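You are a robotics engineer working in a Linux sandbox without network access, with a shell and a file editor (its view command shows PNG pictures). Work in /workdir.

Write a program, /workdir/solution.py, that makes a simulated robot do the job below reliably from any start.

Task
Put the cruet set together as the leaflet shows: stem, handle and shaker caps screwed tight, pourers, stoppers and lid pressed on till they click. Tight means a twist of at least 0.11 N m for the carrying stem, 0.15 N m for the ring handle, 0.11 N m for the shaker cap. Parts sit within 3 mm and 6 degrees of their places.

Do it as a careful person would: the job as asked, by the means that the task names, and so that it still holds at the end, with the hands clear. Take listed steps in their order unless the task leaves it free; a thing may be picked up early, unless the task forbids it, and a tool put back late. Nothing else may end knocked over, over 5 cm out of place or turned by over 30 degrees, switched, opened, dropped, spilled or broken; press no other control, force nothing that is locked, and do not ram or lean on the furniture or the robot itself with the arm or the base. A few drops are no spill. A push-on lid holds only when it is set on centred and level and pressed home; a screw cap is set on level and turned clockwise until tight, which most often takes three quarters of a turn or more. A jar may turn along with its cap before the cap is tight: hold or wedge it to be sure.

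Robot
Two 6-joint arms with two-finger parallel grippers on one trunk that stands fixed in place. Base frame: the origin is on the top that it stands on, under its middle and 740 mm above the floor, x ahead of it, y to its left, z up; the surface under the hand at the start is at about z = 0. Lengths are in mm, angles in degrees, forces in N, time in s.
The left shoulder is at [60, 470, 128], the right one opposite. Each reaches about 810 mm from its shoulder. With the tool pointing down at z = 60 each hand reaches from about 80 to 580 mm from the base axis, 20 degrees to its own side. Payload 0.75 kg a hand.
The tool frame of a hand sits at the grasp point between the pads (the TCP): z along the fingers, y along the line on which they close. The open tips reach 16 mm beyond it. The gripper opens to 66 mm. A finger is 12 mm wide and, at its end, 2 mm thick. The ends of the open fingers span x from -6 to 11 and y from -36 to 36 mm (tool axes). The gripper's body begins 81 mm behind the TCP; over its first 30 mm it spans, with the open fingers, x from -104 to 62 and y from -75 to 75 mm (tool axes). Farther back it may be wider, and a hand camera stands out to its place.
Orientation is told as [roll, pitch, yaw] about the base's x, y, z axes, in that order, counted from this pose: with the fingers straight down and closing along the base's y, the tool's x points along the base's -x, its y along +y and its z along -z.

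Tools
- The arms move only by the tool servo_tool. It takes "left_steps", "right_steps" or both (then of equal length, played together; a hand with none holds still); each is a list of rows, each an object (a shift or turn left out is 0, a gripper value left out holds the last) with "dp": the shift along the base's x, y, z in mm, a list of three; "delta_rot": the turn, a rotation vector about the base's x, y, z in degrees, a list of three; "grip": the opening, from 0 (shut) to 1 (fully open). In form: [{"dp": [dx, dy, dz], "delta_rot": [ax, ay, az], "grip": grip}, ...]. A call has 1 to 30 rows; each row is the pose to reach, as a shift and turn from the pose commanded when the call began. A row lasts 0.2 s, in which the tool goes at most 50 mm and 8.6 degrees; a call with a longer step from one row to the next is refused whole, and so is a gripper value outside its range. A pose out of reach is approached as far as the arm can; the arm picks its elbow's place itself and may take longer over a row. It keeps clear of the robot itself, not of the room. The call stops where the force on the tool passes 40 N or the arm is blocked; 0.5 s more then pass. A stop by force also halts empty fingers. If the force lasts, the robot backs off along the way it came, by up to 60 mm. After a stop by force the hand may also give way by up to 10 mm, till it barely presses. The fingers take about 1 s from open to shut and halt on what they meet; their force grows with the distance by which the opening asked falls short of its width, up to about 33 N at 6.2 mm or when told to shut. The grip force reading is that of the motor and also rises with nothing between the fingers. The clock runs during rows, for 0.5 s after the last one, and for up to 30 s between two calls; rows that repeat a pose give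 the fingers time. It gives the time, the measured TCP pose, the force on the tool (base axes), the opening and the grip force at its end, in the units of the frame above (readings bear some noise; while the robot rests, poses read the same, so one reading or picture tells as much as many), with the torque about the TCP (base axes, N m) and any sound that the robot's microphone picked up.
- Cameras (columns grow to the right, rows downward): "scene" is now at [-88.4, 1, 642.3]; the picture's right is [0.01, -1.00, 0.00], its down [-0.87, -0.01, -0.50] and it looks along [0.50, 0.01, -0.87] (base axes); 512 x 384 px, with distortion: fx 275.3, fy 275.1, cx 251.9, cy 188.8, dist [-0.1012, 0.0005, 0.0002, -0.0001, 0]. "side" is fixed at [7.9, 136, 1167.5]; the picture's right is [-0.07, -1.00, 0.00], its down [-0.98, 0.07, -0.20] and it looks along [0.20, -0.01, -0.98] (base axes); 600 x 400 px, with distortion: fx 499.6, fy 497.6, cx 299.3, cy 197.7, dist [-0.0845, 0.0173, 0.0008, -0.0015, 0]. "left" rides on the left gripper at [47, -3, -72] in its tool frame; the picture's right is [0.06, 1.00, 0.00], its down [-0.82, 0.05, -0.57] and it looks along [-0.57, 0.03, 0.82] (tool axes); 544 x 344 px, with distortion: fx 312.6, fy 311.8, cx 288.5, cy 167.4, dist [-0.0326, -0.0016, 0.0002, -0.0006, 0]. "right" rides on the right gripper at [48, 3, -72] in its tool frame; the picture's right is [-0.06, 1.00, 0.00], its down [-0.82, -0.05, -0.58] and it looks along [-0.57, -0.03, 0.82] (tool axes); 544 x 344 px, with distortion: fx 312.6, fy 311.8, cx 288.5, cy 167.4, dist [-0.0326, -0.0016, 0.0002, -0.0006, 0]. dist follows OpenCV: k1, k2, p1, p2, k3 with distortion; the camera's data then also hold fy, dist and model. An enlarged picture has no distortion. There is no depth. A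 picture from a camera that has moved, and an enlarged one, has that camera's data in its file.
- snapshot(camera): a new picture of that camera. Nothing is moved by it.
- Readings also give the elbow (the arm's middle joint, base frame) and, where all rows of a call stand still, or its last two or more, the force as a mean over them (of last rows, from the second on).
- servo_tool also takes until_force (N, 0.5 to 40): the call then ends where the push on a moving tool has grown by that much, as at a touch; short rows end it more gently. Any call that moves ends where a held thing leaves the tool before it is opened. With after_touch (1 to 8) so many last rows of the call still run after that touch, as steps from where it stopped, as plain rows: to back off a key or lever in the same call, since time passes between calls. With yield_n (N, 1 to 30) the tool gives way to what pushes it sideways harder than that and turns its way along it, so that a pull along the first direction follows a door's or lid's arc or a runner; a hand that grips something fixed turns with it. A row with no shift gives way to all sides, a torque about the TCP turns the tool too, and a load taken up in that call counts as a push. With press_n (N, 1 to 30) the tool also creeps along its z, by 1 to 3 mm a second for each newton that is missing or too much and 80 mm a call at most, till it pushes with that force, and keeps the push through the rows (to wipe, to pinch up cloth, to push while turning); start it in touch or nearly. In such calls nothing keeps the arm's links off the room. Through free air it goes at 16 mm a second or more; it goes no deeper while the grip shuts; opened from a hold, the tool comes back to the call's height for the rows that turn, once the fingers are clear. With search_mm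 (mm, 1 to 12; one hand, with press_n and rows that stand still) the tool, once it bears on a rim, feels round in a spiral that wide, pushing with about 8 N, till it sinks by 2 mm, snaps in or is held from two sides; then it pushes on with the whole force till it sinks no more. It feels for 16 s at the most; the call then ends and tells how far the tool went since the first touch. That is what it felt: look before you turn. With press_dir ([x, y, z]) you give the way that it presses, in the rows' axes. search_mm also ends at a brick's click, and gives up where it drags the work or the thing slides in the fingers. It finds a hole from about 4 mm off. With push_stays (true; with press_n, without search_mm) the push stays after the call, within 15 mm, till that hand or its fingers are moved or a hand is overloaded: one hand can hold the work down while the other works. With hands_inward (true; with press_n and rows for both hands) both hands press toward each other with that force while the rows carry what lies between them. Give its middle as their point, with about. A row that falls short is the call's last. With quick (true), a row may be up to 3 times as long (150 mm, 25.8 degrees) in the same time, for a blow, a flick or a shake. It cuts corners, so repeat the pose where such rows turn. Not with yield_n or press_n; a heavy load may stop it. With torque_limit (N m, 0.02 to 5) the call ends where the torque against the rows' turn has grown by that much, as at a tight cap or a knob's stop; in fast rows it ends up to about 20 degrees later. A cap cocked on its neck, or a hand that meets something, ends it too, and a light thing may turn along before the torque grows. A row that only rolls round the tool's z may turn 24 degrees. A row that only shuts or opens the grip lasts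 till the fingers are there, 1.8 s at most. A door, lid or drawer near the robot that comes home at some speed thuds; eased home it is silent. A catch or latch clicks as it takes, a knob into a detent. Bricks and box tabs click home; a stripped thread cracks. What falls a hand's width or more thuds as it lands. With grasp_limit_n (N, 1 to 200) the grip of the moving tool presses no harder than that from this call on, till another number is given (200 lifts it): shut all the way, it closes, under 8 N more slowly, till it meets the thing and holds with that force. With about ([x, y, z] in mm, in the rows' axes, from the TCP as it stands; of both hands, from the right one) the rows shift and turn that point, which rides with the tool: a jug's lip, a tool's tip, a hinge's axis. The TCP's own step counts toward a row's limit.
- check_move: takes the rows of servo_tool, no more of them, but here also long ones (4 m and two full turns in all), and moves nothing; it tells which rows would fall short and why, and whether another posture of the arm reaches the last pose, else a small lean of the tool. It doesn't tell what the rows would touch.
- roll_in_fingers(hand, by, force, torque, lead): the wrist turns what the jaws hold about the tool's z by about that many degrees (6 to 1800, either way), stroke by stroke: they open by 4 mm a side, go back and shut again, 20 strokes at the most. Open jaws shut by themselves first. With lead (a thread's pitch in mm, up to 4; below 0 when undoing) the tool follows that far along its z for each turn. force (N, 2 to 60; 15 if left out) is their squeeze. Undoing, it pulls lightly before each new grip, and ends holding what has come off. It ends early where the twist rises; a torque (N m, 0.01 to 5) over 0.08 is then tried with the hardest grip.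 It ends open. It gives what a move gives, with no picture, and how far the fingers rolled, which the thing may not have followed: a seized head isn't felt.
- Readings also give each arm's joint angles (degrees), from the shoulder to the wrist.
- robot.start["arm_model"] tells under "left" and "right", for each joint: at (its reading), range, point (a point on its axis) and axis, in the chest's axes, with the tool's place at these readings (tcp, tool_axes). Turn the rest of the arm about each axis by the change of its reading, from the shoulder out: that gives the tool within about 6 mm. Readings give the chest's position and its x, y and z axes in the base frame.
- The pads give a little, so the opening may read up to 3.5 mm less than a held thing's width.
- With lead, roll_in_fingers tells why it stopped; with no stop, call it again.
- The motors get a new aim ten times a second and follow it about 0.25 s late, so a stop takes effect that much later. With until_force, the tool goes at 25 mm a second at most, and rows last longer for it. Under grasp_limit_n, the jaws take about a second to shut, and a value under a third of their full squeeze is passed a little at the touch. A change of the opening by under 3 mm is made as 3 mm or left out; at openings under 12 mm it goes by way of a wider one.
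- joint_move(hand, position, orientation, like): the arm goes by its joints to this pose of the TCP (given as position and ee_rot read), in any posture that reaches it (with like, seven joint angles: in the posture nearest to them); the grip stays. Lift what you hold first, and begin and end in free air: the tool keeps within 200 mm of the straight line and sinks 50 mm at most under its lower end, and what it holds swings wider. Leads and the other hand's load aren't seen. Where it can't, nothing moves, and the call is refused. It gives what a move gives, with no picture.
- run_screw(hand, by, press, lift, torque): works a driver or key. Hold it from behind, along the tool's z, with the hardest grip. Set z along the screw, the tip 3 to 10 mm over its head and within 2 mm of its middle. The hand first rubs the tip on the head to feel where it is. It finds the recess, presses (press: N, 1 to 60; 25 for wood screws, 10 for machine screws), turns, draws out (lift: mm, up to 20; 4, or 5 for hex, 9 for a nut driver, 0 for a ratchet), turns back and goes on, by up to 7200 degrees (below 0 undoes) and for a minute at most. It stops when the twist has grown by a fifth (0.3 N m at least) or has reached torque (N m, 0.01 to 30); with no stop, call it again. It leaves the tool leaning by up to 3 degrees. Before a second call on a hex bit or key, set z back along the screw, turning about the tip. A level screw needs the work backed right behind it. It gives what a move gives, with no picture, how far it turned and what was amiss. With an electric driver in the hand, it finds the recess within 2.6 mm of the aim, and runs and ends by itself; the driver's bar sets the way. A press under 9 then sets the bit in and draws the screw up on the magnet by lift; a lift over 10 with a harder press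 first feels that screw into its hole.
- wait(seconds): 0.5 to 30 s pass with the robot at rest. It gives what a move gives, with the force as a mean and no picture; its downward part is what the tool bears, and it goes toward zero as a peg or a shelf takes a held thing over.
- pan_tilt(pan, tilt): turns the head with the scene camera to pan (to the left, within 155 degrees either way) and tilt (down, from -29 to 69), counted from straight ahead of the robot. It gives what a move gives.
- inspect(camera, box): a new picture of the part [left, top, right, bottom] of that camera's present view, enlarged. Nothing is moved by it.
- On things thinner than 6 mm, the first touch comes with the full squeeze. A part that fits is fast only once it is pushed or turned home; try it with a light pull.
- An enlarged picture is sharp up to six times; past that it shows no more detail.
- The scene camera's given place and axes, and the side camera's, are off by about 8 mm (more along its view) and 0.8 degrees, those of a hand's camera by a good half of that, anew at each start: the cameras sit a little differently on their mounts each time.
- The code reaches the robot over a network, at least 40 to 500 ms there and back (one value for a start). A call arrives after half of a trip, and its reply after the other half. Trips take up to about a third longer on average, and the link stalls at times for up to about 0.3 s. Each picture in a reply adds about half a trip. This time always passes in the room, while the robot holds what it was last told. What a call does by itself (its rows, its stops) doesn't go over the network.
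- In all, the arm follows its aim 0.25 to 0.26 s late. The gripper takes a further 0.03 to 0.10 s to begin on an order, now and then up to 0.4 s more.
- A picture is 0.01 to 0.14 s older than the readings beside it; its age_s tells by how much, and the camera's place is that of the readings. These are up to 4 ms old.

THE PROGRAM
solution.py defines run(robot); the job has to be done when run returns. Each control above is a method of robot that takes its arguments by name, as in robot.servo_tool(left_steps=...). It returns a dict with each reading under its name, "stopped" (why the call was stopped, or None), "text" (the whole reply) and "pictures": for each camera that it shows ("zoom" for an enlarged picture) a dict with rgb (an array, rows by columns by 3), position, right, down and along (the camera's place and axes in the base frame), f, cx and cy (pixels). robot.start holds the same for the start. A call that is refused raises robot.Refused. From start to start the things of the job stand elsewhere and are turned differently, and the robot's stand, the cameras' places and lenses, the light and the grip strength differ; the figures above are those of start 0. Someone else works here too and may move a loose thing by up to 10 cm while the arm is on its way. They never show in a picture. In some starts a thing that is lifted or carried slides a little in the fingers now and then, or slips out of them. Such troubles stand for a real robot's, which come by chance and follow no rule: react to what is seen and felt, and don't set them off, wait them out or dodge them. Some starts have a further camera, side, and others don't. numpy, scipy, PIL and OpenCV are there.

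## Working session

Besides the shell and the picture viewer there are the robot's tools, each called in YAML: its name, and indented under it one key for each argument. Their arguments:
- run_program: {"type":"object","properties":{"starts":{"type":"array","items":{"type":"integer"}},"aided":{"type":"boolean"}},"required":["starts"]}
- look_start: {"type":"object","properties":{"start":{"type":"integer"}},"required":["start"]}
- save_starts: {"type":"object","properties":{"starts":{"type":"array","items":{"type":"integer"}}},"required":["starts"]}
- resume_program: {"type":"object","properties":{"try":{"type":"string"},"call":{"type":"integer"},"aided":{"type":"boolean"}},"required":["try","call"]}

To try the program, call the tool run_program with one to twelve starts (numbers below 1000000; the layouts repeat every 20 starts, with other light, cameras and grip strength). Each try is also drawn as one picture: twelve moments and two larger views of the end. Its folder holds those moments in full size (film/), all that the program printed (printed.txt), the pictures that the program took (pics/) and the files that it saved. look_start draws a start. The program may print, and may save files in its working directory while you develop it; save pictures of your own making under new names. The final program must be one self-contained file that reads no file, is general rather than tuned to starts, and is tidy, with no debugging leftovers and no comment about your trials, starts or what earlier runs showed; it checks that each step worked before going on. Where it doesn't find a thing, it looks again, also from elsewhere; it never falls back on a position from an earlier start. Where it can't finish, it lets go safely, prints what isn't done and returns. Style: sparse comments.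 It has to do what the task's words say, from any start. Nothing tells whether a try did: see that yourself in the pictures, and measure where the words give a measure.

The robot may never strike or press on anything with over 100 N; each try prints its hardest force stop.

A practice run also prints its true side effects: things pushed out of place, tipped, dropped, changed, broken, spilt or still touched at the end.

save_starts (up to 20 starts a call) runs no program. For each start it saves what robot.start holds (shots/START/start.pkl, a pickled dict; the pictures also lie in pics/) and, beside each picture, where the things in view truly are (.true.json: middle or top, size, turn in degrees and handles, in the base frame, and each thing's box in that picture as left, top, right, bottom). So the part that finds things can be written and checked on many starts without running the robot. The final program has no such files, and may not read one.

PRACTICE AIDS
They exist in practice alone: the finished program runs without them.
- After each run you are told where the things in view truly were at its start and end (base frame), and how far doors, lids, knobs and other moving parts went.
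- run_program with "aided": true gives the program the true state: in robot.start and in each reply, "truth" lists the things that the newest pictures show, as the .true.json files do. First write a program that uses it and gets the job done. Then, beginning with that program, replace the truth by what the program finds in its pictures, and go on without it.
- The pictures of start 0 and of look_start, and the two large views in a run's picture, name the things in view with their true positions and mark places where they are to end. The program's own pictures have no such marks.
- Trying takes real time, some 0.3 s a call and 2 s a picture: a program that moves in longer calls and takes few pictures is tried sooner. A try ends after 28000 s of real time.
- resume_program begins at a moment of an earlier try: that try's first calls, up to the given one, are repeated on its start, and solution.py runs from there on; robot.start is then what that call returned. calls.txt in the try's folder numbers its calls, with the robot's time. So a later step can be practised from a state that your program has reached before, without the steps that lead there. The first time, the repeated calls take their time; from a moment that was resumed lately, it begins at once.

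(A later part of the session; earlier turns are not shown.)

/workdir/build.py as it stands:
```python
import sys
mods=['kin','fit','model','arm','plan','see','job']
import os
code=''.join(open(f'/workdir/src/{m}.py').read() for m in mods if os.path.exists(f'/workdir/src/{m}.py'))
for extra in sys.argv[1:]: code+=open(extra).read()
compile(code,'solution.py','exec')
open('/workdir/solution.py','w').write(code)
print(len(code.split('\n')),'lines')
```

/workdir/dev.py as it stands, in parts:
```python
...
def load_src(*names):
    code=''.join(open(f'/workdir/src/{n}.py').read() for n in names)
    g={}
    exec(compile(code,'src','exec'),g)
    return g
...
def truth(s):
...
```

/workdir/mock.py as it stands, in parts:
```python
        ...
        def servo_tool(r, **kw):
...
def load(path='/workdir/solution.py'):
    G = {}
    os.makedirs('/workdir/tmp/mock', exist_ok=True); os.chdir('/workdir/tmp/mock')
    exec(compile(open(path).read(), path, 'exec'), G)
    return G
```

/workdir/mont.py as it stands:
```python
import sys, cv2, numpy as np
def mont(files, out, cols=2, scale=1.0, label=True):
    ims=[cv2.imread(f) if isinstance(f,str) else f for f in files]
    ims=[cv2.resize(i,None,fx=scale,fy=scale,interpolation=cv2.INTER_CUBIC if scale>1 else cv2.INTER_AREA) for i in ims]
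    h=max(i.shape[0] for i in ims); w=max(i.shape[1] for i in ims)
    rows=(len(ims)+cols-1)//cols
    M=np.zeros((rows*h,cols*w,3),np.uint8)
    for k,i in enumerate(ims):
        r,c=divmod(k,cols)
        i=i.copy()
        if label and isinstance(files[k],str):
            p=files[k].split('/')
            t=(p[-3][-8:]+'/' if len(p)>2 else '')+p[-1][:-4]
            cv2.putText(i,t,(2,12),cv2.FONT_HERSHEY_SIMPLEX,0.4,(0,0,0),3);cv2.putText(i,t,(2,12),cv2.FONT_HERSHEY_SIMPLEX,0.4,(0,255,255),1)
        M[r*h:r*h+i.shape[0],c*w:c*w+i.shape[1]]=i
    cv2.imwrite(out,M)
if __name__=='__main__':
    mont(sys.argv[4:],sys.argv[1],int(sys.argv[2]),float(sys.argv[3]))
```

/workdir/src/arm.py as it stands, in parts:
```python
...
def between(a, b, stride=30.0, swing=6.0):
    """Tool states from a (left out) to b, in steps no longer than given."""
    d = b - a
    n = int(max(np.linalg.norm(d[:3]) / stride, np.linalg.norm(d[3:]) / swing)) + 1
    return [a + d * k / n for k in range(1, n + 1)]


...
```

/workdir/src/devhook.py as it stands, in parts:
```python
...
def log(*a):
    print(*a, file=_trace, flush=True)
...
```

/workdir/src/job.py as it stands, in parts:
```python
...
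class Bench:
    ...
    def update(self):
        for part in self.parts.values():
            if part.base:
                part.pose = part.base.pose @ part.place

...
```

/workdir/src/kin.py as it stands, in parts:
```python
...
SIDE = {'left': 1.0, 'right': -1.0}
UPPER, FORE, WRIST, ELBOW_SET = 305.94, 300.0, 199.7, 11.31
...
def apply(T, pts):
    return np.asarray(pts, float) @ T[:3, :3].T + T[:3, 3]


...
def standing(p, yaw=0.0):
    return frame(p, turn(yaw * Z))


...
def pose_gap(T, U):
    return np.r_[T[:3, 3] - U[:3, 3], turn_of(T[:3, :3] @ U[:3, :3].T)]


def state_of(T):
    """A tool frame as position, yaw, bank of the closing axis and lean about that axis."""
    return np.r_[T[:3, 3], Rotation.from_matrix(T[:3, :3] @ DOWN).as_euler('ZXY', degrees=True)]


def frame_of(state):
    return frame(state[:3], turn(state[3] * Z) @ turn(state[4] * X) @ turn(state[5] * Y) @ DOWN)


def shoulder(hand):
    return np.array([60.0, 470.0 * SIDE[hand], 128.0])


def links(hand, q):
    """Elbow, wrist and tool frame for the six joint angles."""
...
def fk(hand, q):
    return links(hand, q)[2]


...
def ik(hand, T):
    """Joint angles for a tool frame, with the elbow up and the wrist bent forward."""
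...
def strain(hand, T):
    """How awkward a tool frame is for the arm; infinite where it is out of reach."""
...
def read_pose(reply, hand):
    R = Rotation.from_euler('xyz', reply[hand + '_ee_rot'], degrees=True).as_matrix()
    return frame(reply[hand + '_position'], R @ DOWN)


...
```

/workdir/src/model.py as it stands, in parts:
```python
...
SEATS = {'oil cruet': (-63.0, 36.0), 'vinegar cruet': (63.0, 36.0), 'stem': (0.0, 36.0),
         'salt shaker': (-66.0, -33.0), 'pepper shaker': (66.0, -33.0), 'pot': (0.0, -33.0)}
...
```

View /workdir/tmp/a.png

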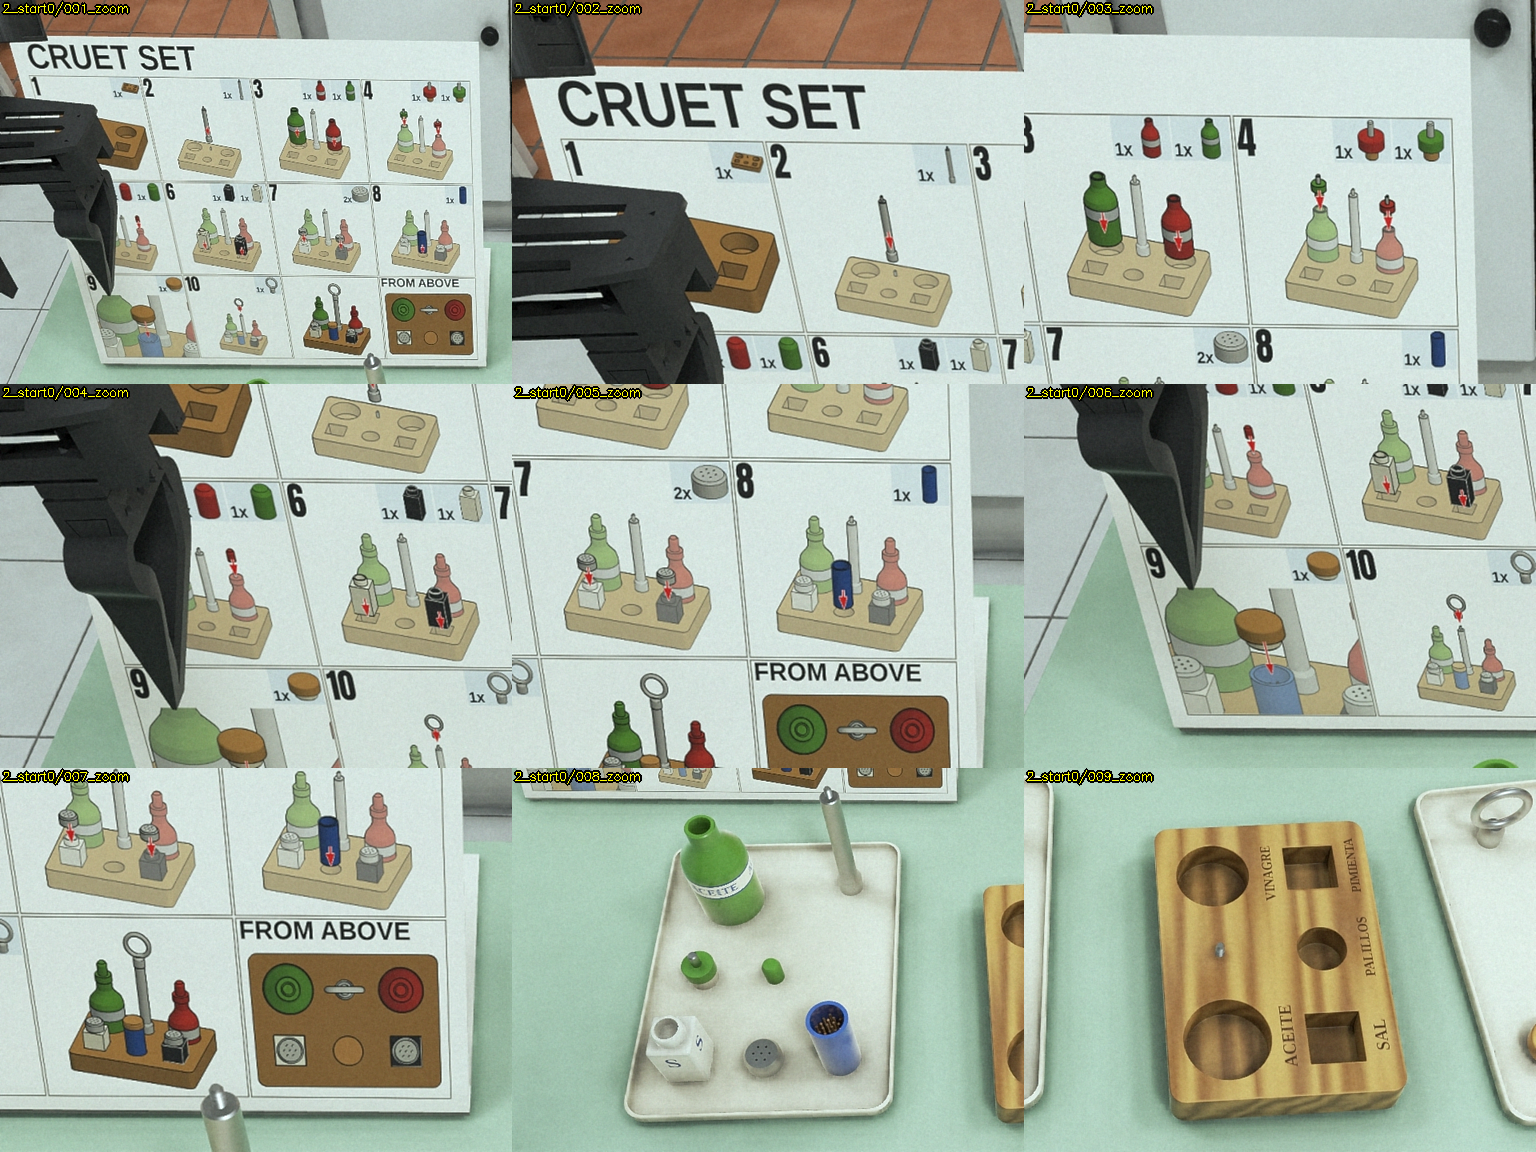

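```bash
cd /workdir && head -c 1500 runs/014_start0/calls.txt; echo; wc runs/014_start0/calls.txt; cat exp/e4.py | head -60; ls -la runs/00[3-9]*/ | grep -v "^total\|film\|pics\|\.$" | head -60
```

```text
1 2.2 s servo_tool
2 4.6 s servo_tool
3 5.8 s servo_tool
4 5.9 s inspect
5 7.3 s servo_tool
6 11.3 s servo_tool
7 11.4 s inspect
8 15.2 s servo_tool
9 15.3 s inspect
10 19.9 s servo_tool
11 20.0 s inspect
12 23.6 s servo_tool
13 26.8 s servo_tool
14 26.9 s inspect
15 30.7 s servo_tool
16 30.8 s inspect
17 34.3 s servo_tool
18 37.3 s servo_tool
19 37.4 s inspect
20 41.8 s servo_tool
21 43.1 s servo_tool
22 44.4 s servo_tool
23 44.4 s inspect
24 45.6 s servo_tool
25 49.5 s servo_tool
26 49.5 s inspect
27 53.5 s servo_tool
28 53.6 s inspect
29 57.5 s servo_tool
30 57.5 s inspect
31 61.0 s servo_tool
32 64.2 s servo_tool
33 65.6 s servo_tool
34 65.7 s inspect
35 69.8 s servo_tool
36 69.8 s inspect
37 73.7 s servo_tool
38 73.8 s inspect
39 78.5 s servo_tool
40 82.8 s servo_tool
41 84.2 s servo_tool
42 85.7 s servo_tool
43 89.5 s servo_tool
44 92.9 s servo_tool
45 94.1 s servo_tool
46 94.2 s inspect
47 95.3 s servo_tool
48 97.3 s servo_tool
49 99.3 s servo_tool
50 101.3 s servo_tool
51 103.9 s servo_tool
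52 105.9 s servo_tool
53 107.9 s servo_tool
54 109.9 s servo_tool
55 110.9 s servo_tool
56 112.5 s servo_tool
57 112.6 s inspect
58 114.9 s servo_tool
59 116.5 s servo_tool
60 116.6 s inspect
61 119.1 s servo_tool
62 120.5 s servo_tool
63 120.6 s inspect
64 120.8 s inspect
65 122.9 s servo_tool
66 124.9 s servo_tool
67 126.9 s servo_tool
68 128.9 s servo_tool
69 130.8 s servo_tool
70 132.4 s servo_tool
71 132.5 s inspect
72 133.8 s servo_tool
73 133.9 s inspect
74 134.9 s servo_too
 155  620 3262 runs/014_start0/calls.txt
def run(robot):
    robot = SPY[0] = Spy(robot)
    job = Job(robot); from_truth(job, robot)
    B = job.block.pose
    t0 = time.process_time()
    job.park(job.arms[1]); job.calibrate()
    log('offsets', job.arms[0].offsets, job.arms[1].offsets, pose_gap(job.block.pose, B), time.process_time() - t0)
    part = job.parts['stem']; base, place = part.goal
    cost, arm, take, put = job.choose(part, base.pose @ place, base, [(l, (l / 10) ** 2) for l in (0, 5, -5, 10, -10, 15, -15, 20, -20)], job.arms)
    log('plan', cost, arm.hand, state_of(take), state_of(put))
    job.pick(arm, part, take, 25)
    put = job.line_up(arm, put, 14)
    log('part at', part.pose[:3, 3], part.pose[:3, 2], 'goal', (put @ arm.in_hand)[:3, 3])
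    job.examine_load(arm); job.examine(arm, base, 4)
    pickle.dump([(a.offsets, a.mount, a.nominal, a.in_hand) for a in job.arms] + [job.block.pose, put], open('state.pkl', 'wb'))
    arm.lower(put, 4, stride=2, until_force=6)
    log('part at', part.pose[:3, 3], part.pose[:3, 2])
    job.examine_load(arm)
    enlarge(robot, 'scene', camera_frame(robot.start['pictures']['scene']), padded(part.pose[:3, 3][None], 60))
runs/003_start0/:
-rw-r--r--  1 agent agent     658 Jan  1  1970 calls.txt
-rw-r--r--  1 agent agent    5206 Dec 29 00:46 printed.txt
-rw-r--r--  1 agent agent    1826 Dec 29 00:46 solution.py

runs/004_start0/:
-rw-r--r--  1 agent agent    1052 Jan  1  1970 calls.txt
-rw-r--r--  1 agent agent   30378 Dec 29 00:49 log.pkl
-rw-r--r--  1 agent agent    1120 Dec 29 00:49 printed.txt
-rw-r--r--  1 agent agent    4557 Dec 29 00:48 solution.py

runs/004_start1/:
-rw-r--r--  1 agent agent    1054 Jan  1  1970 calls.txt
-rw-r--r--  1 agent agent   30378 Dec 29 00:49 log.pkl
-rw-r--r--  1 agent agent    1124 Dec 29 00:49 printed.txt
-rw-r--r--  1 agent agent    4557 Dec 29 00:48 solution.py

runs/005_start0/:
-rw-r--r--  1 agent agent     3647 Jan  1  1970 calls.txt
-rw-r--r--  1 agent agent 17411377 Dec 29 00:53 log.pkl
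-rw-r--r--  1 agent agent        0 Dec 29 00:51 printed.txt
-rw-r--r--  1 agent agent     7181 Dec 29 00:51 solution.py

runs/005_start1/:
-rw-r--r--  1 agent agent     3675 Jan  1  1970 calls.txt
-rw-r--r--  1 agent agent 16812321 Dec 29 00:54 log.pkl
-rw-r--r--  1 agent agent        0 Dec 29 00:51 printed.txt
-rw-r--r--  1 agent agent     7181 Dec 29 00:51 solution.py

runs/005_start2/:
-rw-r--r--  1 agent agent     3680 Jan  1  1970 calls.txt
-rw-r--r--  1 agent agent 16637759 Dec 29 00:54 log.pkl
-rw-r--r--  1 agent agent        0 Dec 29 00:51 printed.txt
-rw-r--r--  1 agent agent     7181 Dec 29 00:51 solution.py

runs/006_start0/:
-rw-r--r--  1 agent agent     950 Jan  1  1970 calls.txt
-rw-r--r--  1 agent agent 3885380 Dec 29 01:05 log.pkl
-rw-r--r--  1 agent agent    1851 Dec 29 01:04 printed.txt
-rw-r--r--  1 agent agent    6417 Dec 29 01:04 solution.py

runs/007_start0/:
-rw-r--r--  1 agent agent    1408 Jan  1  1970 calls.txt
drwxr-xr-x  2 agent agent    4096 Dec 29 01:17 fits
-rw-r--r--  1 agent agent       0 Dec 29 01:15 printed.txt
-rw-r--r--  1 agent agent   51449 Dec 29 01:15 solution.py
-rw-r--r--  1 agent agent    1405 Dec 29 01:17 state.pkl
-rw-r--r--  1 agent agent   14580 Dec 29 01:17 trace.txt

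runs/008_start0/:
-rw-r--r--  1 agent agent    2242 Jan  1  1970 calls.txt
drwxr-xr-x  2 agent agent    4096 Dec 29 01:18 fits
-rw-r--r--  1 agent agent       0 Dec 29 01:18 printed.txt
-rw-r--r--  1 agent agent   51458 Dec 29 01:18 solution.py
-rw-r--r--  1 agent agent    4788 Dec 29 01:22 trace.txt

runs/009_start0/:
-rw-r--r--  1 agent agent    1535 Jan  1  1970 calls.txt
drwxr-xr-x  2 agent agent    4096 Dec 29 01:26 fits
-rw-r--r--  1 agent agent       0 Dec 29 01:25 printed.txt
```

```bash
cd /workdir && cat > exp/e12.py <<'EOF'
def run(robot):
    L=[]; rng=np.random.default_rng(1)
    cmd={}
    def rec(tag,r,rows=None):
        L.append(dict(tag=tag,cmd={h:cmd[h].copy() for h in cmd},rows=rows,r={k:v for k,v in r.items() if k not in('pictures',)}))
    rec('start',robot.start)
    home={h:[300,330*SIDE[h],260,0,0,0] for h in SIDE}
    for h in SIDE:
        cmd[h]=frame_of(np.array(home[h],float))
        r=robot.joint_move(hand=h,position=home[h][:3],orientation=[0,0,0])
        print(r['text'][:900]); rec('joint',r)
    def go(tag,states,stride=30,rep=2):
        paths={h:between(state_of(cmd[h]),np.array(states[h],float),stride,7) for h in SIDE}
        n=max(len(p) for p in paths.values())
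        paths={h:[frame_of(state_of(cmd[h])+(np.array(states[h],float)-state_of(cmd[h]))*min(k,n)/n) for k in range(1,n+1+rep)] for h in SIDE}
        for i in range(0,n+rep,28):
            kw={}
            for h in SIDE:
                gaps=[pose_gap(T,cmd[h]).tolist() for T in paths[h][i:i+28]]
                kw[h+'_steps']=[{'dp':g[:3],'delta_rot':g[3:]} for g in gaps]
                cmd[h]=paths[h][i:i+28][-1]
            r=robot.servo_tool(**kw); rec(tag,r,{h:paths[h][i:i+28] for h in SIDE})
    def both(s): return {h:np.array(s,float)*[1,SIDE[h],1,SIDE[h],SIDE[h],1] for h in SIDE}
    def ref():
        go('pre',both([300,330,300,0,0,0])); go('ref',both([300,330,260,0,0,0]),10)
    ref()
    for k in range(9):
        while True:
            s=np.array([rng.uniform(150,380),rng.uniform(120,380) if k%2 else rng.uniform(110,160),rng.uniform(230,260),rng.uniform(-100,60),0,rng.uniform(-20,20)*(k%3==0)])
            if all(strain(h,frame_of(both(s)[h]))<10 for h in SIDE): break
        s[1]=max(s[1],150)
        go('far',both(s))
        for d in ([0,0,-20,0,0,0],[0,0,20,0,0,0],[0,0,-10,0,0,0],[0,0,-2,0,0,0],[0,0,0,50,0,0],[0,0,0,-50,0,0],[2,0,0,0,0,0]):
            s=s+d; go('small',both(s),5)
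        rec('wait',robot.wait(seconds=2))
        if k%2==0: ref()
    pickle.dump(L,open('log.pkl','wb'))
EOF
python3 build.py src/devhook.py exp/e12.py
```

```text
1183 lines
```

run_program:
  starts: [0,21]

```text
start 0: the program ran to its end; ended at 197 s after 95 calls; force stops 0; side effects: none; picture: runs/015_start0/film.png
truly, at the start (base frame, mm): cruet block middle [259.0, -60.0, 23.0], turned 4.0 degrees; oil cruet middle [357.0, 249.0, 57.0], turned -87.0 degrees; vinegar cruet middle [376.0, -329.0, 50.0], turned -82.0 degrees; salt shaker middle [197.0, 257.0, 35.0], turned -87.0 degrees; pepper shaker middle [220.0, -367.0, 35.0], turned -82.0 degrees; toothpick pot middle [203.0, 135.0, 39.0], turned -87.0 degrees; carrying stem middle [377.0, 145.0, 69.0], turned -87.0 degrees; ring handle middle [377.0, -228.0, 34.0], turned -82.0 degrees; oil pourer middle [277.0, 260.0, 24.0], turned -87.0 degrees; oil stopper middle [280.0, 200.0, 15.0], turned -87.0 degrees; vinegar pourer middle [277.0, -315.0, 17.0], turned -122.0 degrees; vinegar stopper middle [320.0, -310.0, 12.0], turned 105.0 degrees; shaker cap middle [200.0, 197.0, 11.0], turned -87.0 degrees; shaker cap middle [212.0, -308.0, 11.0], turned -82.0 degrees; toothpick lid middle [203.0, -247.0, 14.0], turned -82.0 degrees; parts tray middle [285.0, 201.0, 9.0], turned -87.0 degrees
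truly, at the end (base frame, mm): cruet block middle [259.0, -60.0, 23.0], turned 4.0 degrees; oil cruet middle [357.0, 249.0, 57.0], turned -87.0 degrees; vinegar cruet middle [376.0, -329.0, 50.0], turned -82.0 degrees; salt shaker middle [197.0, 257.0, 35.0], turned -87.0 degrees; pepper shaker middle [220.0, -367.0, 35.0], turned -82.0 degrees; toothpick pot middle [203.0, 135.0, 39.0], turned -87.0 degrees; carrying stem middle [377.0, 145.0, 69.0], turned -87.0 degrees; ring handle middle [377.0, -228.0, 34.0], turned -82.0 degrees; oil pourer middle [277.0, 260.0, 24.0], turned -87.0 degrees; oil stopper middle [280.0, 200.0, 15.0], turned -87.0 degrees; vinegar pourer middle [277.0, -315.0, 17.0], turned -122.0 degrees; vinegar stopper middle [320.0, -310.0, 12.0], turned 105.0 degrees; shaker cap middle [200.0, 197.0, 11.0], turned -87.0 degrees; shaker cap middle [212.0, -308.0, 11.0], turned -82.0 degrees; toothpick lid middle [203.0, -247.0, 14.0], turned -82.0 degrees; parts tray middle [296.0, -296.0, 9.0], turned -82.0 degrees
t: 0.9
left_position: [302.0, 329.9, 255.3]
left_ee_rot: [0.5, 0.7, 0.2]
left_contact_force: [6.2, -1.5, 4.1]
left_torque: [-0.02, 0.07, -0.07]
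left_width: 66.0
left_grip_force: 0.0
left_joint angles: [30.0, -14.3, 0.0, 100.2, 0.0, 95.0, 30.2]
left_elbow: [46.1, 478.0, 433.0]
right_position: [401.2, -592.9, 212.4]
right_ee_rot: [0.4, 1.6, -0.3]
right_contact_force: [-0.5, -0.2, -0.4]
right_torque: [0.0, -0.09, 0.05]
right_width: 66.0
right_grip_force: 0.0
right_joint angles: [-19.7, 1.8, 0.0, 90.9, -0.2, 89.0, -19.5]
right_elbow: [125.0, -493.1, 426.1]
chest position: [-0.1, -0.0, 128.1]
chest axes: [[1.0, 0.0, 0.0], [0.0, 1.0, 0.0], [0.0, 0.0, 1.0]]
head pan, tilt: [0.8, 60.2]
t: 2.7
left_position: [301.5, 330.1, 254.9]
left_ee_rot: [0.5, 0.8, 0.2]
left_contact_force: [6.6, -2.2, 3.2]
left_torque: [-0.01, 0.1, -0.08]
left_width: 66.0
left_grip_force: 0.1
left_joint angles: [30.1, -14.4, 0.0, 100.3, 0.0, 95.0, 30.2]
left_elbow: [45.2, 477.9, 432.8]
right_position: [302.6, -329.9, 254.5]
right_ee_rot: [-0.6, 0.8, 0.2]
right_contact_force: [7.1, 4.0, 3.6]
right_torque: [0.04, -0.05, 0.11]
right_width: 66.0
right_grip_force: 0.1
right_joint angles: [30.1, -14.2, 0.0, 100.2, -0.1, 95.0, 29.8]
right_elbow: [46.0, -477.8, 433.2]
chest position: [-0.1, -0.0, 128.1]
chest axes: [[1.0, 0.0, 0.0], [0.0, 1.0, 0.0], [0.0, 0.0, 1.0]]
head pan, tilt: [0.8, 60.2]

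start 21: the program ran to its end; ended at 207 s after 95 calls; force stops 0; side effects: none; picture: runs/015_start21/film.png
truly, at the start (base frame, mm): cruet block middle [278.0, -37.0, 23.0], turned -88.0 degrees; oil cruet middle [355.0, 245.0, 57.0], turned -90.0 degrees; vinegar cruet middle [373.0, -315.0, 50.0], turned -88.0 degrees; salt shaker middle [195.0, 260.0, 35.0], turned -90.0 degrees; pepper shaker middle [214.0, -336.0, 35.0], turned -88.0 degrees; toothpick pot middle [195.0, 138.0, 39.0], turned -90.0 degrees; carrying stem middle [370.0, 140.0, 69.0], turned -90.0 degrees; ring handle middle [384.0, -214.0, 34.0], turned -88.0 degrees; oil pourer middle [275.0, 260.0, 24.0], turned -90.0 degrees; oil stopper middle [311.0, 171.0, 12.0], turned -174.0 degrees; vinegar pourer middle [262.0, -280.0, 17.0], turned -13.0 degrees; vinegar stopper middle [314.0, -293.0, 12.0], turned -124.0 degrees; shaker cap middle [195.0, 200.0, 11.0], turned -90.0 degrees; shaker cap middle [211.0, -276.0, 11.0], turned -88.0 degrees; toothpick lid middle [209.0, -214.0, 14.0], turned -88.0 degrees; parts tray middle [296.0, -273.0, 9.0], turned -88.0 degrees
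truly, at the end (base frame, mm): cruet block middle [278.0, -37.0, 23.0], turned -88.0 degrees; oil cruet middle [355.0, 245.0, 57.0], turned -90.0 degrees; vinegar cruet middle [373.0, -315.0, 50.0], turned -88.0 degrees; salt shaker middle [195.0, 260.0, 35.0], turned -90.0 degrees; pepper shaker middle [214.0, -336.0, 35.0], turned -88.0 degrees; toothpick pot middle [195.0, 138.0, 39.0], turned -90.0 degrees; carrying stem middle [370.0, 140.0, 69.0], turned -90.0 degrees; ring handle middle [384.0, -214.0, 34.0], turned -88.0 degrees; oil pourer middle [275.0, 260.0, 24.0], turned -90.0 degrees; oil stopper middle [311.0, 171.0, 12.0], turned -174.0 degrees; vinegar pourer middle [262.0, -280.0, 17.0], turned -13.0 degrees; vinegar stopper middle [314.0, -293.0, 12.0], turned -124.0 degrees; shaker cap middle [195.0, 200.0, 11.0], turned -90.0 degrees; shaker cap middle [211.0, -276.0, 11.0], turned -88.0 degrees; toothpick lid middle [209.0, -214.0, 14.0], turned -88.0 degrees; parts tray middle [296.0, -273.0, 9.0], turned -88.0 degrees
t: 1.1
left_position: [302.5, 330.0, 255.0]
left_ee_rot: [0.6, 1.0, -0.3]
left_contact_force: [6.5, -2.5, 4.3]
left_torque: [0.07, 0.03, -0.1]
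left_width: 66.1
left_grip_force: 0.1
left_joint angles: [30.0, -14.1, 0.0, 100.0, 0.0, 95.3, 29.7]
left_elbow: [47.1, 478.1, 434.0]
right_position: [394.9, -470.5, 202.4]
right_ee_rot: [-0.1, 1.0, -0.3]
right_contact_force: [-1.3, 0.2, -0.7]
right_torque: [0.07, -0.12, -0.02]
right_width: 66.1
right_grip_force: 0.0
right_joint angles: [0.0, -3.7, 0.0, 99.3, -0.1, 85.5, 0.3]
right_elbow: [100.0, -469.9, 431.0]
chest position: [0.1, -0.1, 128.0]
chest axes: [[1.0, 0.0, 0.0], [0.0, 1.0, 0.0], [0.0, 0.0, 1.0]]
head pan, tilt: [-8.3, 53.9]
t: 2.6
left_position: [302.1, 330.1, 254.6]
left_ee_rot: [0.6, 1.0, -0.2]
left_contact_force: [6.5, -2.3, 3.7]
left_torque: [0.08, 0.07, -0.12]
left_width: 66.1
left_grip_force: 0.1
left_joint angles: [30.0, -14.1, 0.0, 100.2, 0.0, 95.2, 29.7]
left_elbow: [47.0, 478.0, 433.0]
right_position: [302.7, -329.1, 254.8]
right_ee_rot: [-0.3, 0.7, 0.2]
right_contact_force: [6.6, 2.7, 1.9]
right_torque: [0.11, -0.05, 0.14]
right_width: 66.1
right_grip_force: 0.0
right_joint angles: [30.1, -14.2, 0.0, 100.2, 0.1, 94.8, 29.8]
right_elbow: [46.0, -478.1, 433.0]
chest position: [0.1, -0.1, 128.0]
chest axes: [[1.0, 0.0, 0.0], [0.0, 1.0, 0.0], [0.0, 0.0, 1.0]]
head pan, tilt: [-8.3, 53.9]
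```

```bash
cd /workdir && cat > tmp/h1.py <<'EOF'
from dev import *
globals().update(load_src('kin'))
for s in (0,21):
    L=pickle.load(open(f'runs/015_start{s}/log.pkl','rb'))
    for h in ('left',) if s==0 else ('right',):
        print(s,h)
        prev=None
        for k,e in enumerate(L):
            if h not in e['cmd']: continue
            qc=ik(h,e['cmd'][h]); R=read_pose(e['r'],h); q=ik(h,R)
            if (s==0 and k<36) or e['tag']=='ref':
                print(f"{k:3d} {e['tag']:6s}",'dqc',np.round(qc-prev,1) if prev is not None else '', 'q-qc',np.round(q-qc,2),'gap',np.round(pose_gap(R,e['cmd'][h]),1), e['r']['stopped'] or '')
            prev=qc
EOF
python3 - < tmp/h1.py | tr -s ' '
```

```text
0 left
 1 joint dqc q-qc [-0.13 0.82 0.14 -0.08 -0.1 0.06] gap [ 2. -0.1 -4.7 0.5 0.7 0.2] 
 2 joint dqc [0. 0. 0. 0. 0. 0.] q-qc [-0.15 0.77 0.26 -0.03 -0.09 0.04] gap [ 1.5 0.1 -5.1 0.5 0.8 0.2] 
 3 pre dqc [ 0. 1.2 -8.8 0. 7.7 0. ] q-qc [-0.13 -0. 1.43 -0.08 -0.57 0.05] gap [-0.8 1.5 -7.3 0.5 0.7 0.2] 
 4 ref dqc [ 0. -1.2 8.8 0. -7.7 -0. ] q-qc [-0.19 0.77 0.49 -0.08 -0.4 0.01] gap [ 2. 0.2 -6.3 0.5 0.7 0.2] 
 5 far dqc [ 29.8 19.9 -16.8 -7. -0.3 81.2] q-qc [-0.76 0.43 0.89 0.32 -0.28 -0.85] gap [ 2.6 3.3 -7.4 0.8 0.9 -0.1] 
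 6 small dqc [ 0. -0. 3.8 0. -3.8 0.5] q-qc [-0.62 0.56 0.07 0.25 -0.06 -0.52] gap [ 3. 1.2 -4.1 0.4 0.6 0.1] 
 7 small dqc [ 0. 0. -3.8 -0. 3.8 -0.5] q-qc [-0.53 0.58 1.05 0.26 -0.24 0.01] gap [ 1.3 2.9 -9.2 1.1 0.9 0.5] 
 8 small dqc [ 0. -0. 2. 0. -1.9 0.2] q-qc [-0.42 0.59 0.08 0.21 0.07 -0.21] gap [ 1.9 0.8 -4.3 0.5 0.6 0.2] 
 9 small dqc [ 0. 0. 0.4 0. -0.4 0. ] q-qc [-0.45 0.58 0.14 0.27 -0.11 -0.24] gap [ 2.1 0.5 -4.6 0.4 0.6 0.2] 
 10 small dqc [-2.3 3. -4. 4.3 5.2 47.6] q-qc [ 0.17 0.21 1.06 0.1 -0.09 -0.53] gap [-2.8 1.8 -6.5 0.9 0.8 -0.7] 
 11 small dqc [ 2.3 -3. 4. -4.3 -5.2 -47.6] q-qc [-0.33 1.27 0.22 0.03 0.12 0.18] gap [ 2.1 0.5 -9.4 1.4 0.8 0.5] 
 12 small dqc [-0.3 0.2 -0.2 -0. 0. -0.3] q-qc [-0.05 1.05 0.51 0.03 0.07 0.26] gap [-0. 0.5 -9.4 1.4 0.8 0.3] 
 13 wait dqc [0. 0. 0. 0. 0. 0.] q-qc [-0.05 1.05 0.47 0.03 0.1 0.26] gap [-0. 0.5 -9.2 1.4 0.8 0.3] 
 14 pre dqc [-29.6 -18.9 5.9 7. 10.3 -81.2] q-qc [ 0.26 1.13 0.58 -0.1 0.1 0.33] gap [ 0.9 -1.6 -8.4 1. 1.5 0.1] 
 15 ref dqc [ 0. -1.2 8.8 0. -7.7 -0. ] q-qc [ 0.19 1.06 -0.24 -0.1 0.4 0.28] gap [ 1.2 -1.4 -3.9 0.7 1. 0.1] 
 16 far dqc [ 5.5 -9.1 11.1 0. -2. -6.6] q-qc [-0.1 0.78 0.45 -0. -0.02 0.56] gap [ 0.3 0.3 -5.5 0.7 1. 0.7] 
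 17 small dqc [ 0. -0.1 3.9 0. -3.8 0. ] q-qc [ 0.15 0.81 -0.09 -0.04 0.4 0.61] gap [-0.1 -0.5 -2.8 0.7 0.9 0.5] 
 18 small dqc [ 0. 0.1 -3.9 0. 3.8 0. ] q-qc [ 0.11 0.6 1.17 -0.03 -0.11 0.16] gap [-2.1 1.1 -8.5 1. 1.3 0.1] 
 19 small dqc [ 0. -0.1 2. 0. -1.9 0. ] q-qc [ 0.13 0.47 0.4 -0.08 -0.07 0.19] gap [-0.4 -0. -4. 0.5 0.6 0.1] 
 20 small dqc [ 0. -0. 0.4 0. -0.4 -0. ] q-qc [ 0.05 0.48 0.4 0.01 -0.11 0.12] gap [-0.3 -0.1 -4. 0.4 0.6 0.1] 
 21 small dqc [ 0. 0. 0. 0. 0. 50.] q-qc [ 0.08 0.41 0.5 -0.01 -0.18 -0.46] gap [-0.5 -0. -4.3 0.4 0.6 -0.5] 
 22 small dqc [ 0. 0. 0. 0. 0. -50.] q-qc [ 0.1 0.4 0.5 -0.31 0.12 0.56] gap [-0.8 1.4 -4.2 0.8 0.6 0.5] 
 23 small dqc [-0.3 0.3 -0.2 0. -0.1 -0.3] q-qc [ 0.37 0.05 0.78 -0.3 -0.04 0.63] gap [-2.3 1.1 -4.3 0.7 0.5 0.3] 
 24 wait dqc [0. 0. 0. 0. 0. 0.] q-qc [ 0.32 0.07 0.69 -0.3 0.03 0.58] gap [-2.1 1.2 -3.9 0.7 0.5 0.3] 
 25 far dqc [ 15.1 35. -39.7 0. 4.7 53.3] q-qc [ 0.01 0.2 1.49 -0.11 -0.38 -0.05] gap [-1.6 2.4 -9.2 1.1 0.8 -0.1] 
 26 small dqc [ 0. -0.3 4.2 0. -3.9 0. ] q-qc [-0.01 0.58 0.26 -0.09 -0.05 -0.06] gap [ 0.4 0.1 -5.6 0.7 0.4 -0. ] 
 27 small dqc [ 0. 0.3 -4.2 0. 3.9 -0. ] q-qc [ 0.01 0.38 1.32 -0.06 -0.17 -0.15] gap [-1.6 2.2 -9.6 1.2 0.9 -0.2] 
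 28 small dqc [ 0. -0.2 2.1 0. -2. 0. ] q-qc [ 0.02 0.54 0.45 -0.11 -0.1 -0.14] gap [ 0.1 0.3 -6.3 0.8 0.5 -0.1] 
 29 small dqc [ 0. -0. 0.4 0. -0.4 0. ] q-qc [ 0.01 0.59 0.15 -0.09 0.05 -0.14] gap [ 0.4 -0.1 -5.1 0.7 0.4 -0.1] 
 30 small dqc [ 0. 0. 0. 0. 0. 50.] q-qc [ 0. 0.62 0.2 -0.07 0.1 -0.25] gap [ 0.2 0.1 -5.5 0.8 0.5 -0.2] 
 31 small dqc [ 0. 0. 0. 0. 0. -50.] q-qc [ 0.05 0.63 0.36 -0.05 0.13 0.6 ] gap [-0.5 0.3 -6.4 0.9 0.7 0.5] 
 32 small dqc [-0.2 0.3 -0.4 0. 0.1 -0.2] q-qc [ 0.26 0.47 0.71 -0.02 0.25 0.51] gap [-2.9 0.7 -7.1 1.1 0.9 0.2] 
 33 wait dqc [0. 0. 0. 0. 0. 0.] q-qc [ 0.24 0.53 0.6 -0.02 0.31 0.48] gap [-2.6 0.6 -6.9 1.1 0.9 0.2] 
 34 pre dqc [-20.1 -25.1 15.5 0. 9.6 -46.2] q-qc [ 0.17 0.79 0.17 -0.17 -0.05 0.23] gap [ 1.7 -1.3 -4.7 0.6 0.7 0.1] 
 35 ref dqc [ 0. -1.2 8.8 0. -7.7 -0. ] q-qc [ 0.22 0.66 0.46 -0.2 -0.08 0.3 ] gap [ 0.1 -0.5 -5.6 0.7 0.8 0.1] 
 55 ref dqc [ 0. -1.2 8.8 0. -7.7 -0. ] q-qc [-0.02 1.03 -0.02 0.04 0.24 -0.02] gap [ 1.3 -0.8 -4.9 0.6 1.1 -0. ] 
 75 ref dqc [ 0. -1.2 8.8 0. -7.7 -0. ] q-qc [ 0.39 0.85 0.03 -0.1 0.33 0.18] gap [-0.2 -1.7 -4.3 0.7 1. -0.2] 
 95 ref dqc [ 0. -1.2 8.8 0. -7.7 -0. ] q-qc [ 0.42 1.02 0.01 -0.15 0.1 0. ] gap [ 0.9 -2.3 -5. 0.7 0.9 -0.4] 
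21 right
 4 ref dqc [ 0. -1.2 8.8 0. -7.7 -0. ] q-qc [-0.14 0.94 0.1 0.02 -0.01 -0.34] gap [ 1.9 0.4 -5.1 -0.5 0.9 0.2] 
 15 ref dqc [ 0. -1.2 8.8 0. -7.7 -0. ] q-qc [ 0.17 0.85 0.03 -0.06 0.2 0.06] gap [ 0.7 1.1 -4.3 -0.6 0.9 0.1] 
 35 ref dqc [ 0. -1.2 8.8 0. -7.7 -0. ] q-qc [ 0.31 1.08 -0.06 0.06 0.46 0.51] gap [ 0. 2. -4.9 -0.7 1.3 -0.2] 
 55 ref dqc [ 0. -1.2 8.8 0. -7.7 -0. ] q-qc [ 0.17 0.79 0.28 -0.01 0.09 0.27] gap [ 0.1 1. -5.3 -0.6 1. -0.1] 
 75 ref dqc [ 0. -1.2 8.8 0. -7.7 -0. ] q-qc [ 0.32 1.03 -0.12 0.01 0.47 0.51] gap [ 0.1 1.9 -4.4 -0.7 1.2 -0.2] 
 95 ref dqc [ 0. -1.2 8.8 0. -7.7 -0. ] q-qc [ 0.11 0.85 0.14 0.02 0.03 -0.2 ] gap [ 0.9 1.2 -4.9 -0.5 0.9 0.3] 
```

```bash
cd /workdir && cat > tmp/h2.py <<'EOF'
from dev import *
globals().update(load_src('kin','fit','model'))
for s in range(20):
    tr=truth(s); b=[t for t in tr if t['name']=='cruet block'][0]
    B=standing([*b['centre'][:2],0],b['yaw'])
    trays=[(t['centre'][:2],t['yaw']) for t in tr if t['name']=='parts tray']
    out=[]
    for n,z in (('stem',34+120+8.5+12+20),('salt shaker',12+50+8+12+20),('pepper shaker',102),('oil cruet',150+30),('vinegar cruet',137+30)):
        p=apply(B,[*SEATS[n],z]); out.append([int(np.linalg.norm(p+200*Z-shoulder(h))) for h in SIDE])
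    print(s,b['centre'][:2],b['yaw'],'ring',out[0],'salt',out[1],'pepper',out[2],'oil',out[3],'vin',out[4],trays)
EOF
python3 - < tmp/h2.py
```

```text
0 [259.0, -60.0] 4.0 ring [594, 555] salt [608, 432] pepper [642, 497] oil [574, 525] vin [603, 571] [([285.0, 201.0], -87.0)]
1 [278.0, -37.0] -88.0 ring [625, 569] salt [509, 558] pepper [628, 446] oil [568, 611] vin [667, 510] [([296.0, -273.0], -88.0)]
2 [350.0, -39.0] -152.0 ring [676, 569] salt [585, 618] pepper [581, 511] oil [675, 615] vin [667, 506] [([391.0, 208.0], -91.0)]
3 [169.0, 15.0] -89.0 ring [546, 572] salt [433, 582] pepper [555, 459] oil [487, 620] vin [588, 507] []
4 [329.0, -15.0] -87.0 ring [630, 610] salt [511, 594] pepper [626, 487] oil [575, 651] vin [671, 554] [([341.0, -244.0], -90.0)]
5 [273.0, -30.0] 9.0 ring [574, 583] salt [590, 459] pepper [619, 533] oil [556, 549] vin [580, 604] [([275.0, -297.0], -91.0)]
6 [273.0, -42.0] -91.0 ring [629, 561] salt [511, 554] pepper [629, 440] oil [572, 605] vin [670, 501] [([285.0, 195.0], -86.0)]
7 [278.0, -53.0] -72.0 ring [629, 563] salt [528, 527] pepper [654, 437] oil [567, 596] vin [676, 516] [([289.0, -313.0], -89.0)]
8 [235.0, -77.0] 174.0 ring [663, 477] salt [601, 515] pepper [548, 479] oil [682, 491] vin [633, 448] [([280.0, 200.0], -90.0)]
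9 [243.0, -19.0] 3.0 ring [555, 583] salt [566, 465] pepper [601, 520] oil [534, 558] vin [564, 597] [([293.0, -250.0], -90.0)]
10 [169.0, -15.0] -95.0 ring [574, 544] salt [458, 557] pepper [579, 434] oil [516, 592] vin [616, 477] []
11 [241.0, -49.0] -114.0 ring [633, 530] salt [510, 553] pepper [604, 430] oil [589, 579] vin [664, 462] [([280.0, 200.0], -90.0)]
12 [265.0, -5.0] -85.0 ring [593, 590] salt [477, 580] pepper [597, 468] oil [535, 633] vin [635, 531] [([280.0, -250.0], -90.0)]
13 [325.0, 0.0] -29.0 ring [585, 634] salt [533, 539] pepper [637, 540] oil [530, 631] vin [625, 626] [([330.0, 250.0], -90.0)]
14 [286.0, -49.0] -24.0 ring [604, 578] salt [571, 477] pepper [660, 487] oil [555, 571] vin [638, 573] [([330.0, -300.0], -90.0)]
15 [325.0, 56.0] 161.0 ring [579, 614] salt [555, 656] pepper [454, 640] oil [617, 619] vin [526, 597] [([330.0, 300.0], -90.0)]
16 [266.0, -66.0] -12.0 ring [606, 556] salt [596, 443] pepper [662, 477] oil [569, 539] vin [629, 560] [([275.0, 191.0], -89.0)]
17 [342.0, -47.0] -76.0 ring [655, 598] salt [545, 560] pepper [669, 473] oil [595, 630] vin [701, 552] [([382.0, 204.0], -90.0)]
18 [296.0, -20.0] -10.0 ring [579, 604] salt [564, 491] pepper [634, 531] oil [541, 585] vin [605, 612] [([332.0, 198.0], -89.0)]
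19 [271.0, -57.0] -98.0 ring [644, 546] salt [523, 546] pepper [635, 427] oil [591, 591] vin [683, 482] [([284.0, 205.0], -95.0)]
```

```bash
cd /workdir && cat > tmp/h3.py <<'EOF'
from dev import *
globals().update(load_src('kin'))
def jac(h,q):
    T=fk(h,q); return np.column_stack([pose_gap(fk(h,q+0.01*e),T)/0.01*[180/np.pi/1000]*1 if 0 else pose_gap(fk(h,q+0.01*e),T)/0.01*np.r_[[180/np.pi/1000]*3,[1]*3] for e in np.eye(6)])
for s in (0,21):
    L=pickle.load(open(f'runs/015_start{s}/log.pkl','rb'))
    for h in SIDE:
        D=[];Tq=[];G=[]
        for e in L[3:]:
            qc=ik(h,e['cmd'][h]); R=read_pose(e['r'],h); q=ik(h,R)
            J=jac(h,q); D.append(q-qc); Tq.append(J.T@np.r_[e['r'][h+'_contact_force'],e['r'][h+'_torque']])
            el,wr,T=links(h,q); G.append([np.hypot(*(el-shoulder(h))[:2])*np.sign(q[1]+ELBOW_SET)/300,np.hypot(*(wr-el)[:2])/300])
        D,Tq,G=map(np.array,(D,Tq,G))
        print(s,h,'mean lag',D.mean(0),'sd',D.std(0),'tau sd',Tq.std(0),'tau max',np.abs(Tq).max(0))
        for i in range(6):
            A=np.column_stack([Tq[:,i],np.ones(len(D))]+([G[:,0],G[:,1]] if i in(1,2) else []))
            c=np.linalg.lstsq(A,D[:,i],rcond=None)[0]; print('   j',i,'deg/Nm etc',c,'res',np.std(D[:,i]-A@c).round(2))
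EOF
python3 - < tmp/h3.py; python3 -c "
import pickle
s=pickle.load(open('/workdir/shots/0/start.pkl','rb')); print([j['range'] for j in s['arm_model']['left']['joints']] if 'joints' in s['arm_model']['left'] else s['arm_model']['left'])"
```

```text
0 left mean lag [-0.03  0.65  0.48 -0.05  0.    0.08] sd [0.27 0.33 0.43 0.12 0.21 0.29] tau sd [0.29 0.68 1.98 0.16 1.13 0.07] tau max [0.74 1.37 3.29 0.41 2.2  0.13]
   j 0 deg/Nm etc [ 0.44 -0.03] res 0.23
   j 1 deg/Nm etc [ -0.07  13.51   0.31 -12.97] res 0.32
   j 2 deg/Nm etc [ 0.17 -3.93 -0.21  4.48] res 0.27
   j 3 deg/Nm etc [ 0.01 -0.05] res 0.12
   j 4 deg/Nm etc [-0.02  0.  ] res 0.21
   j 5 deg/Nm etc [3.01 0.02] res 0.21
0 right mean lag [0.02 0.69 0.42 0.   0.03 0.13] sd [0.17 0.37 0.45 0.11 0.21 0.29] tau sd [0.27 0.64 1.92 0.15 1.11 0.08] tau max [0.77 1.37 3.31 0.35 2.08 0.15]
   j 0 deg/Nm etc [0.25 0.03] res 0.15
   j 1 deg/Nm etc [ -0.07  22.17  -0.13 -21.51] res 0.35
   j 2 deg/Nm etc [ 0.18 -3.73  0.03  4.18] res 0.28
   j 3 deg/Nm etc [0.03 0.  ] res 0.11
   j 4 deg/Nm etc [-0.    0.03] res 0.21
   j 5 deg/Nm etc [2.64 0.04] res 0.19
21 left mean lag [-0.04  0.66  0.41  0.03  0.07  0.12] sd [0.18 0.34 0.38 0.08 0.15 0.36] tau sd [0.25 0.64 1.92 0.14 1.1  0.1 ] tau max [0.67 1.5  3.22 0.36 2.19 0.16]
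   j 0 deg/Nm etc [ 0.3  -0.04] res 0.16
   j 1 deg/Nm etc [ -0.04  12.37   0.36 -11.82] res 0.33
   j 2 deg/Nm etc [ 0.18  8.58 -0.21 -8.12] res 0.17
   j 3 deg/Nm etc [0.06 0.03] res 0.08
   j 4 deg/Nm etc [-0.01  0.07] res 0.15
   j 5 deg/Nm etc [3.43 0.01] res 0.15
21 right mean lag [ 0.03  0.65  0.49 -0.01 -0.    0.14] sd [0.16 0.32 0.4  0.12 0.17 0.38] tau sd [0.24 0.69 1.83 0.14 1.02 0.1 ] tau max [0.68 1.63 3.15 0.37 2.02 0.17]
   j 0 deg/Nm etc [0.38 0.04] res 0.13
   j 1 deg/Nm etc [ -0.03  11.27   0.11 -10.67] res 0.32
   j 2 deg/Nm etc [ 0.19  0.99  0.12 -0.48] res 0.18
   j 3 deg/Nm etc [ 0.12 -0.01] res 0.11
   j 4 deg/Nm etc [-0.07 -0.01] res 0.16
   j 5 deg/Nm etc [3.47 0.02] res 0.19
{'at': [28.12, -11.31, 0.0, 93.4, 0.0, 98.79, 28.14], 'range': [[-175.0, 175.0], [-104.0, 70.0], [0.0, 0.0], [2.0, 178.0], [-175.0, 175.0], [-105.0, 126.0], [-175.0, 175.0]], 'point': [[60.0, 470.0, -48.0], [60.0, 470.0, 0.0], [60.0, 470.0, 0.0], [59.6, 470.2, 305.9], [234.3, 376.8, 333.4], [321.7, 330.1, 347.2], [320.2, 330.9, 242.5]], 'axis': [[0.0, 0.0, -1.0], [0.4714, 0.8819, 0.0], [0.0, 0.0, 0.0], [0.4714, 0.8819, 0.0], [-0.8735, 0.4669, -0.1377], [0.4714, 0.8819, 0.0], [0.0134, -0.0072, 0.9999]], 'slides': [False, False, False, False, False, False, False], 'tcp': [319.0, 331.6, 147.5], 'tool_axes': [[-0.9999, -0.0012, 0.0126], [-0.0011, 1.0, 0.0072], [-0.0126, 0.0072, -0.9999]]}
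```

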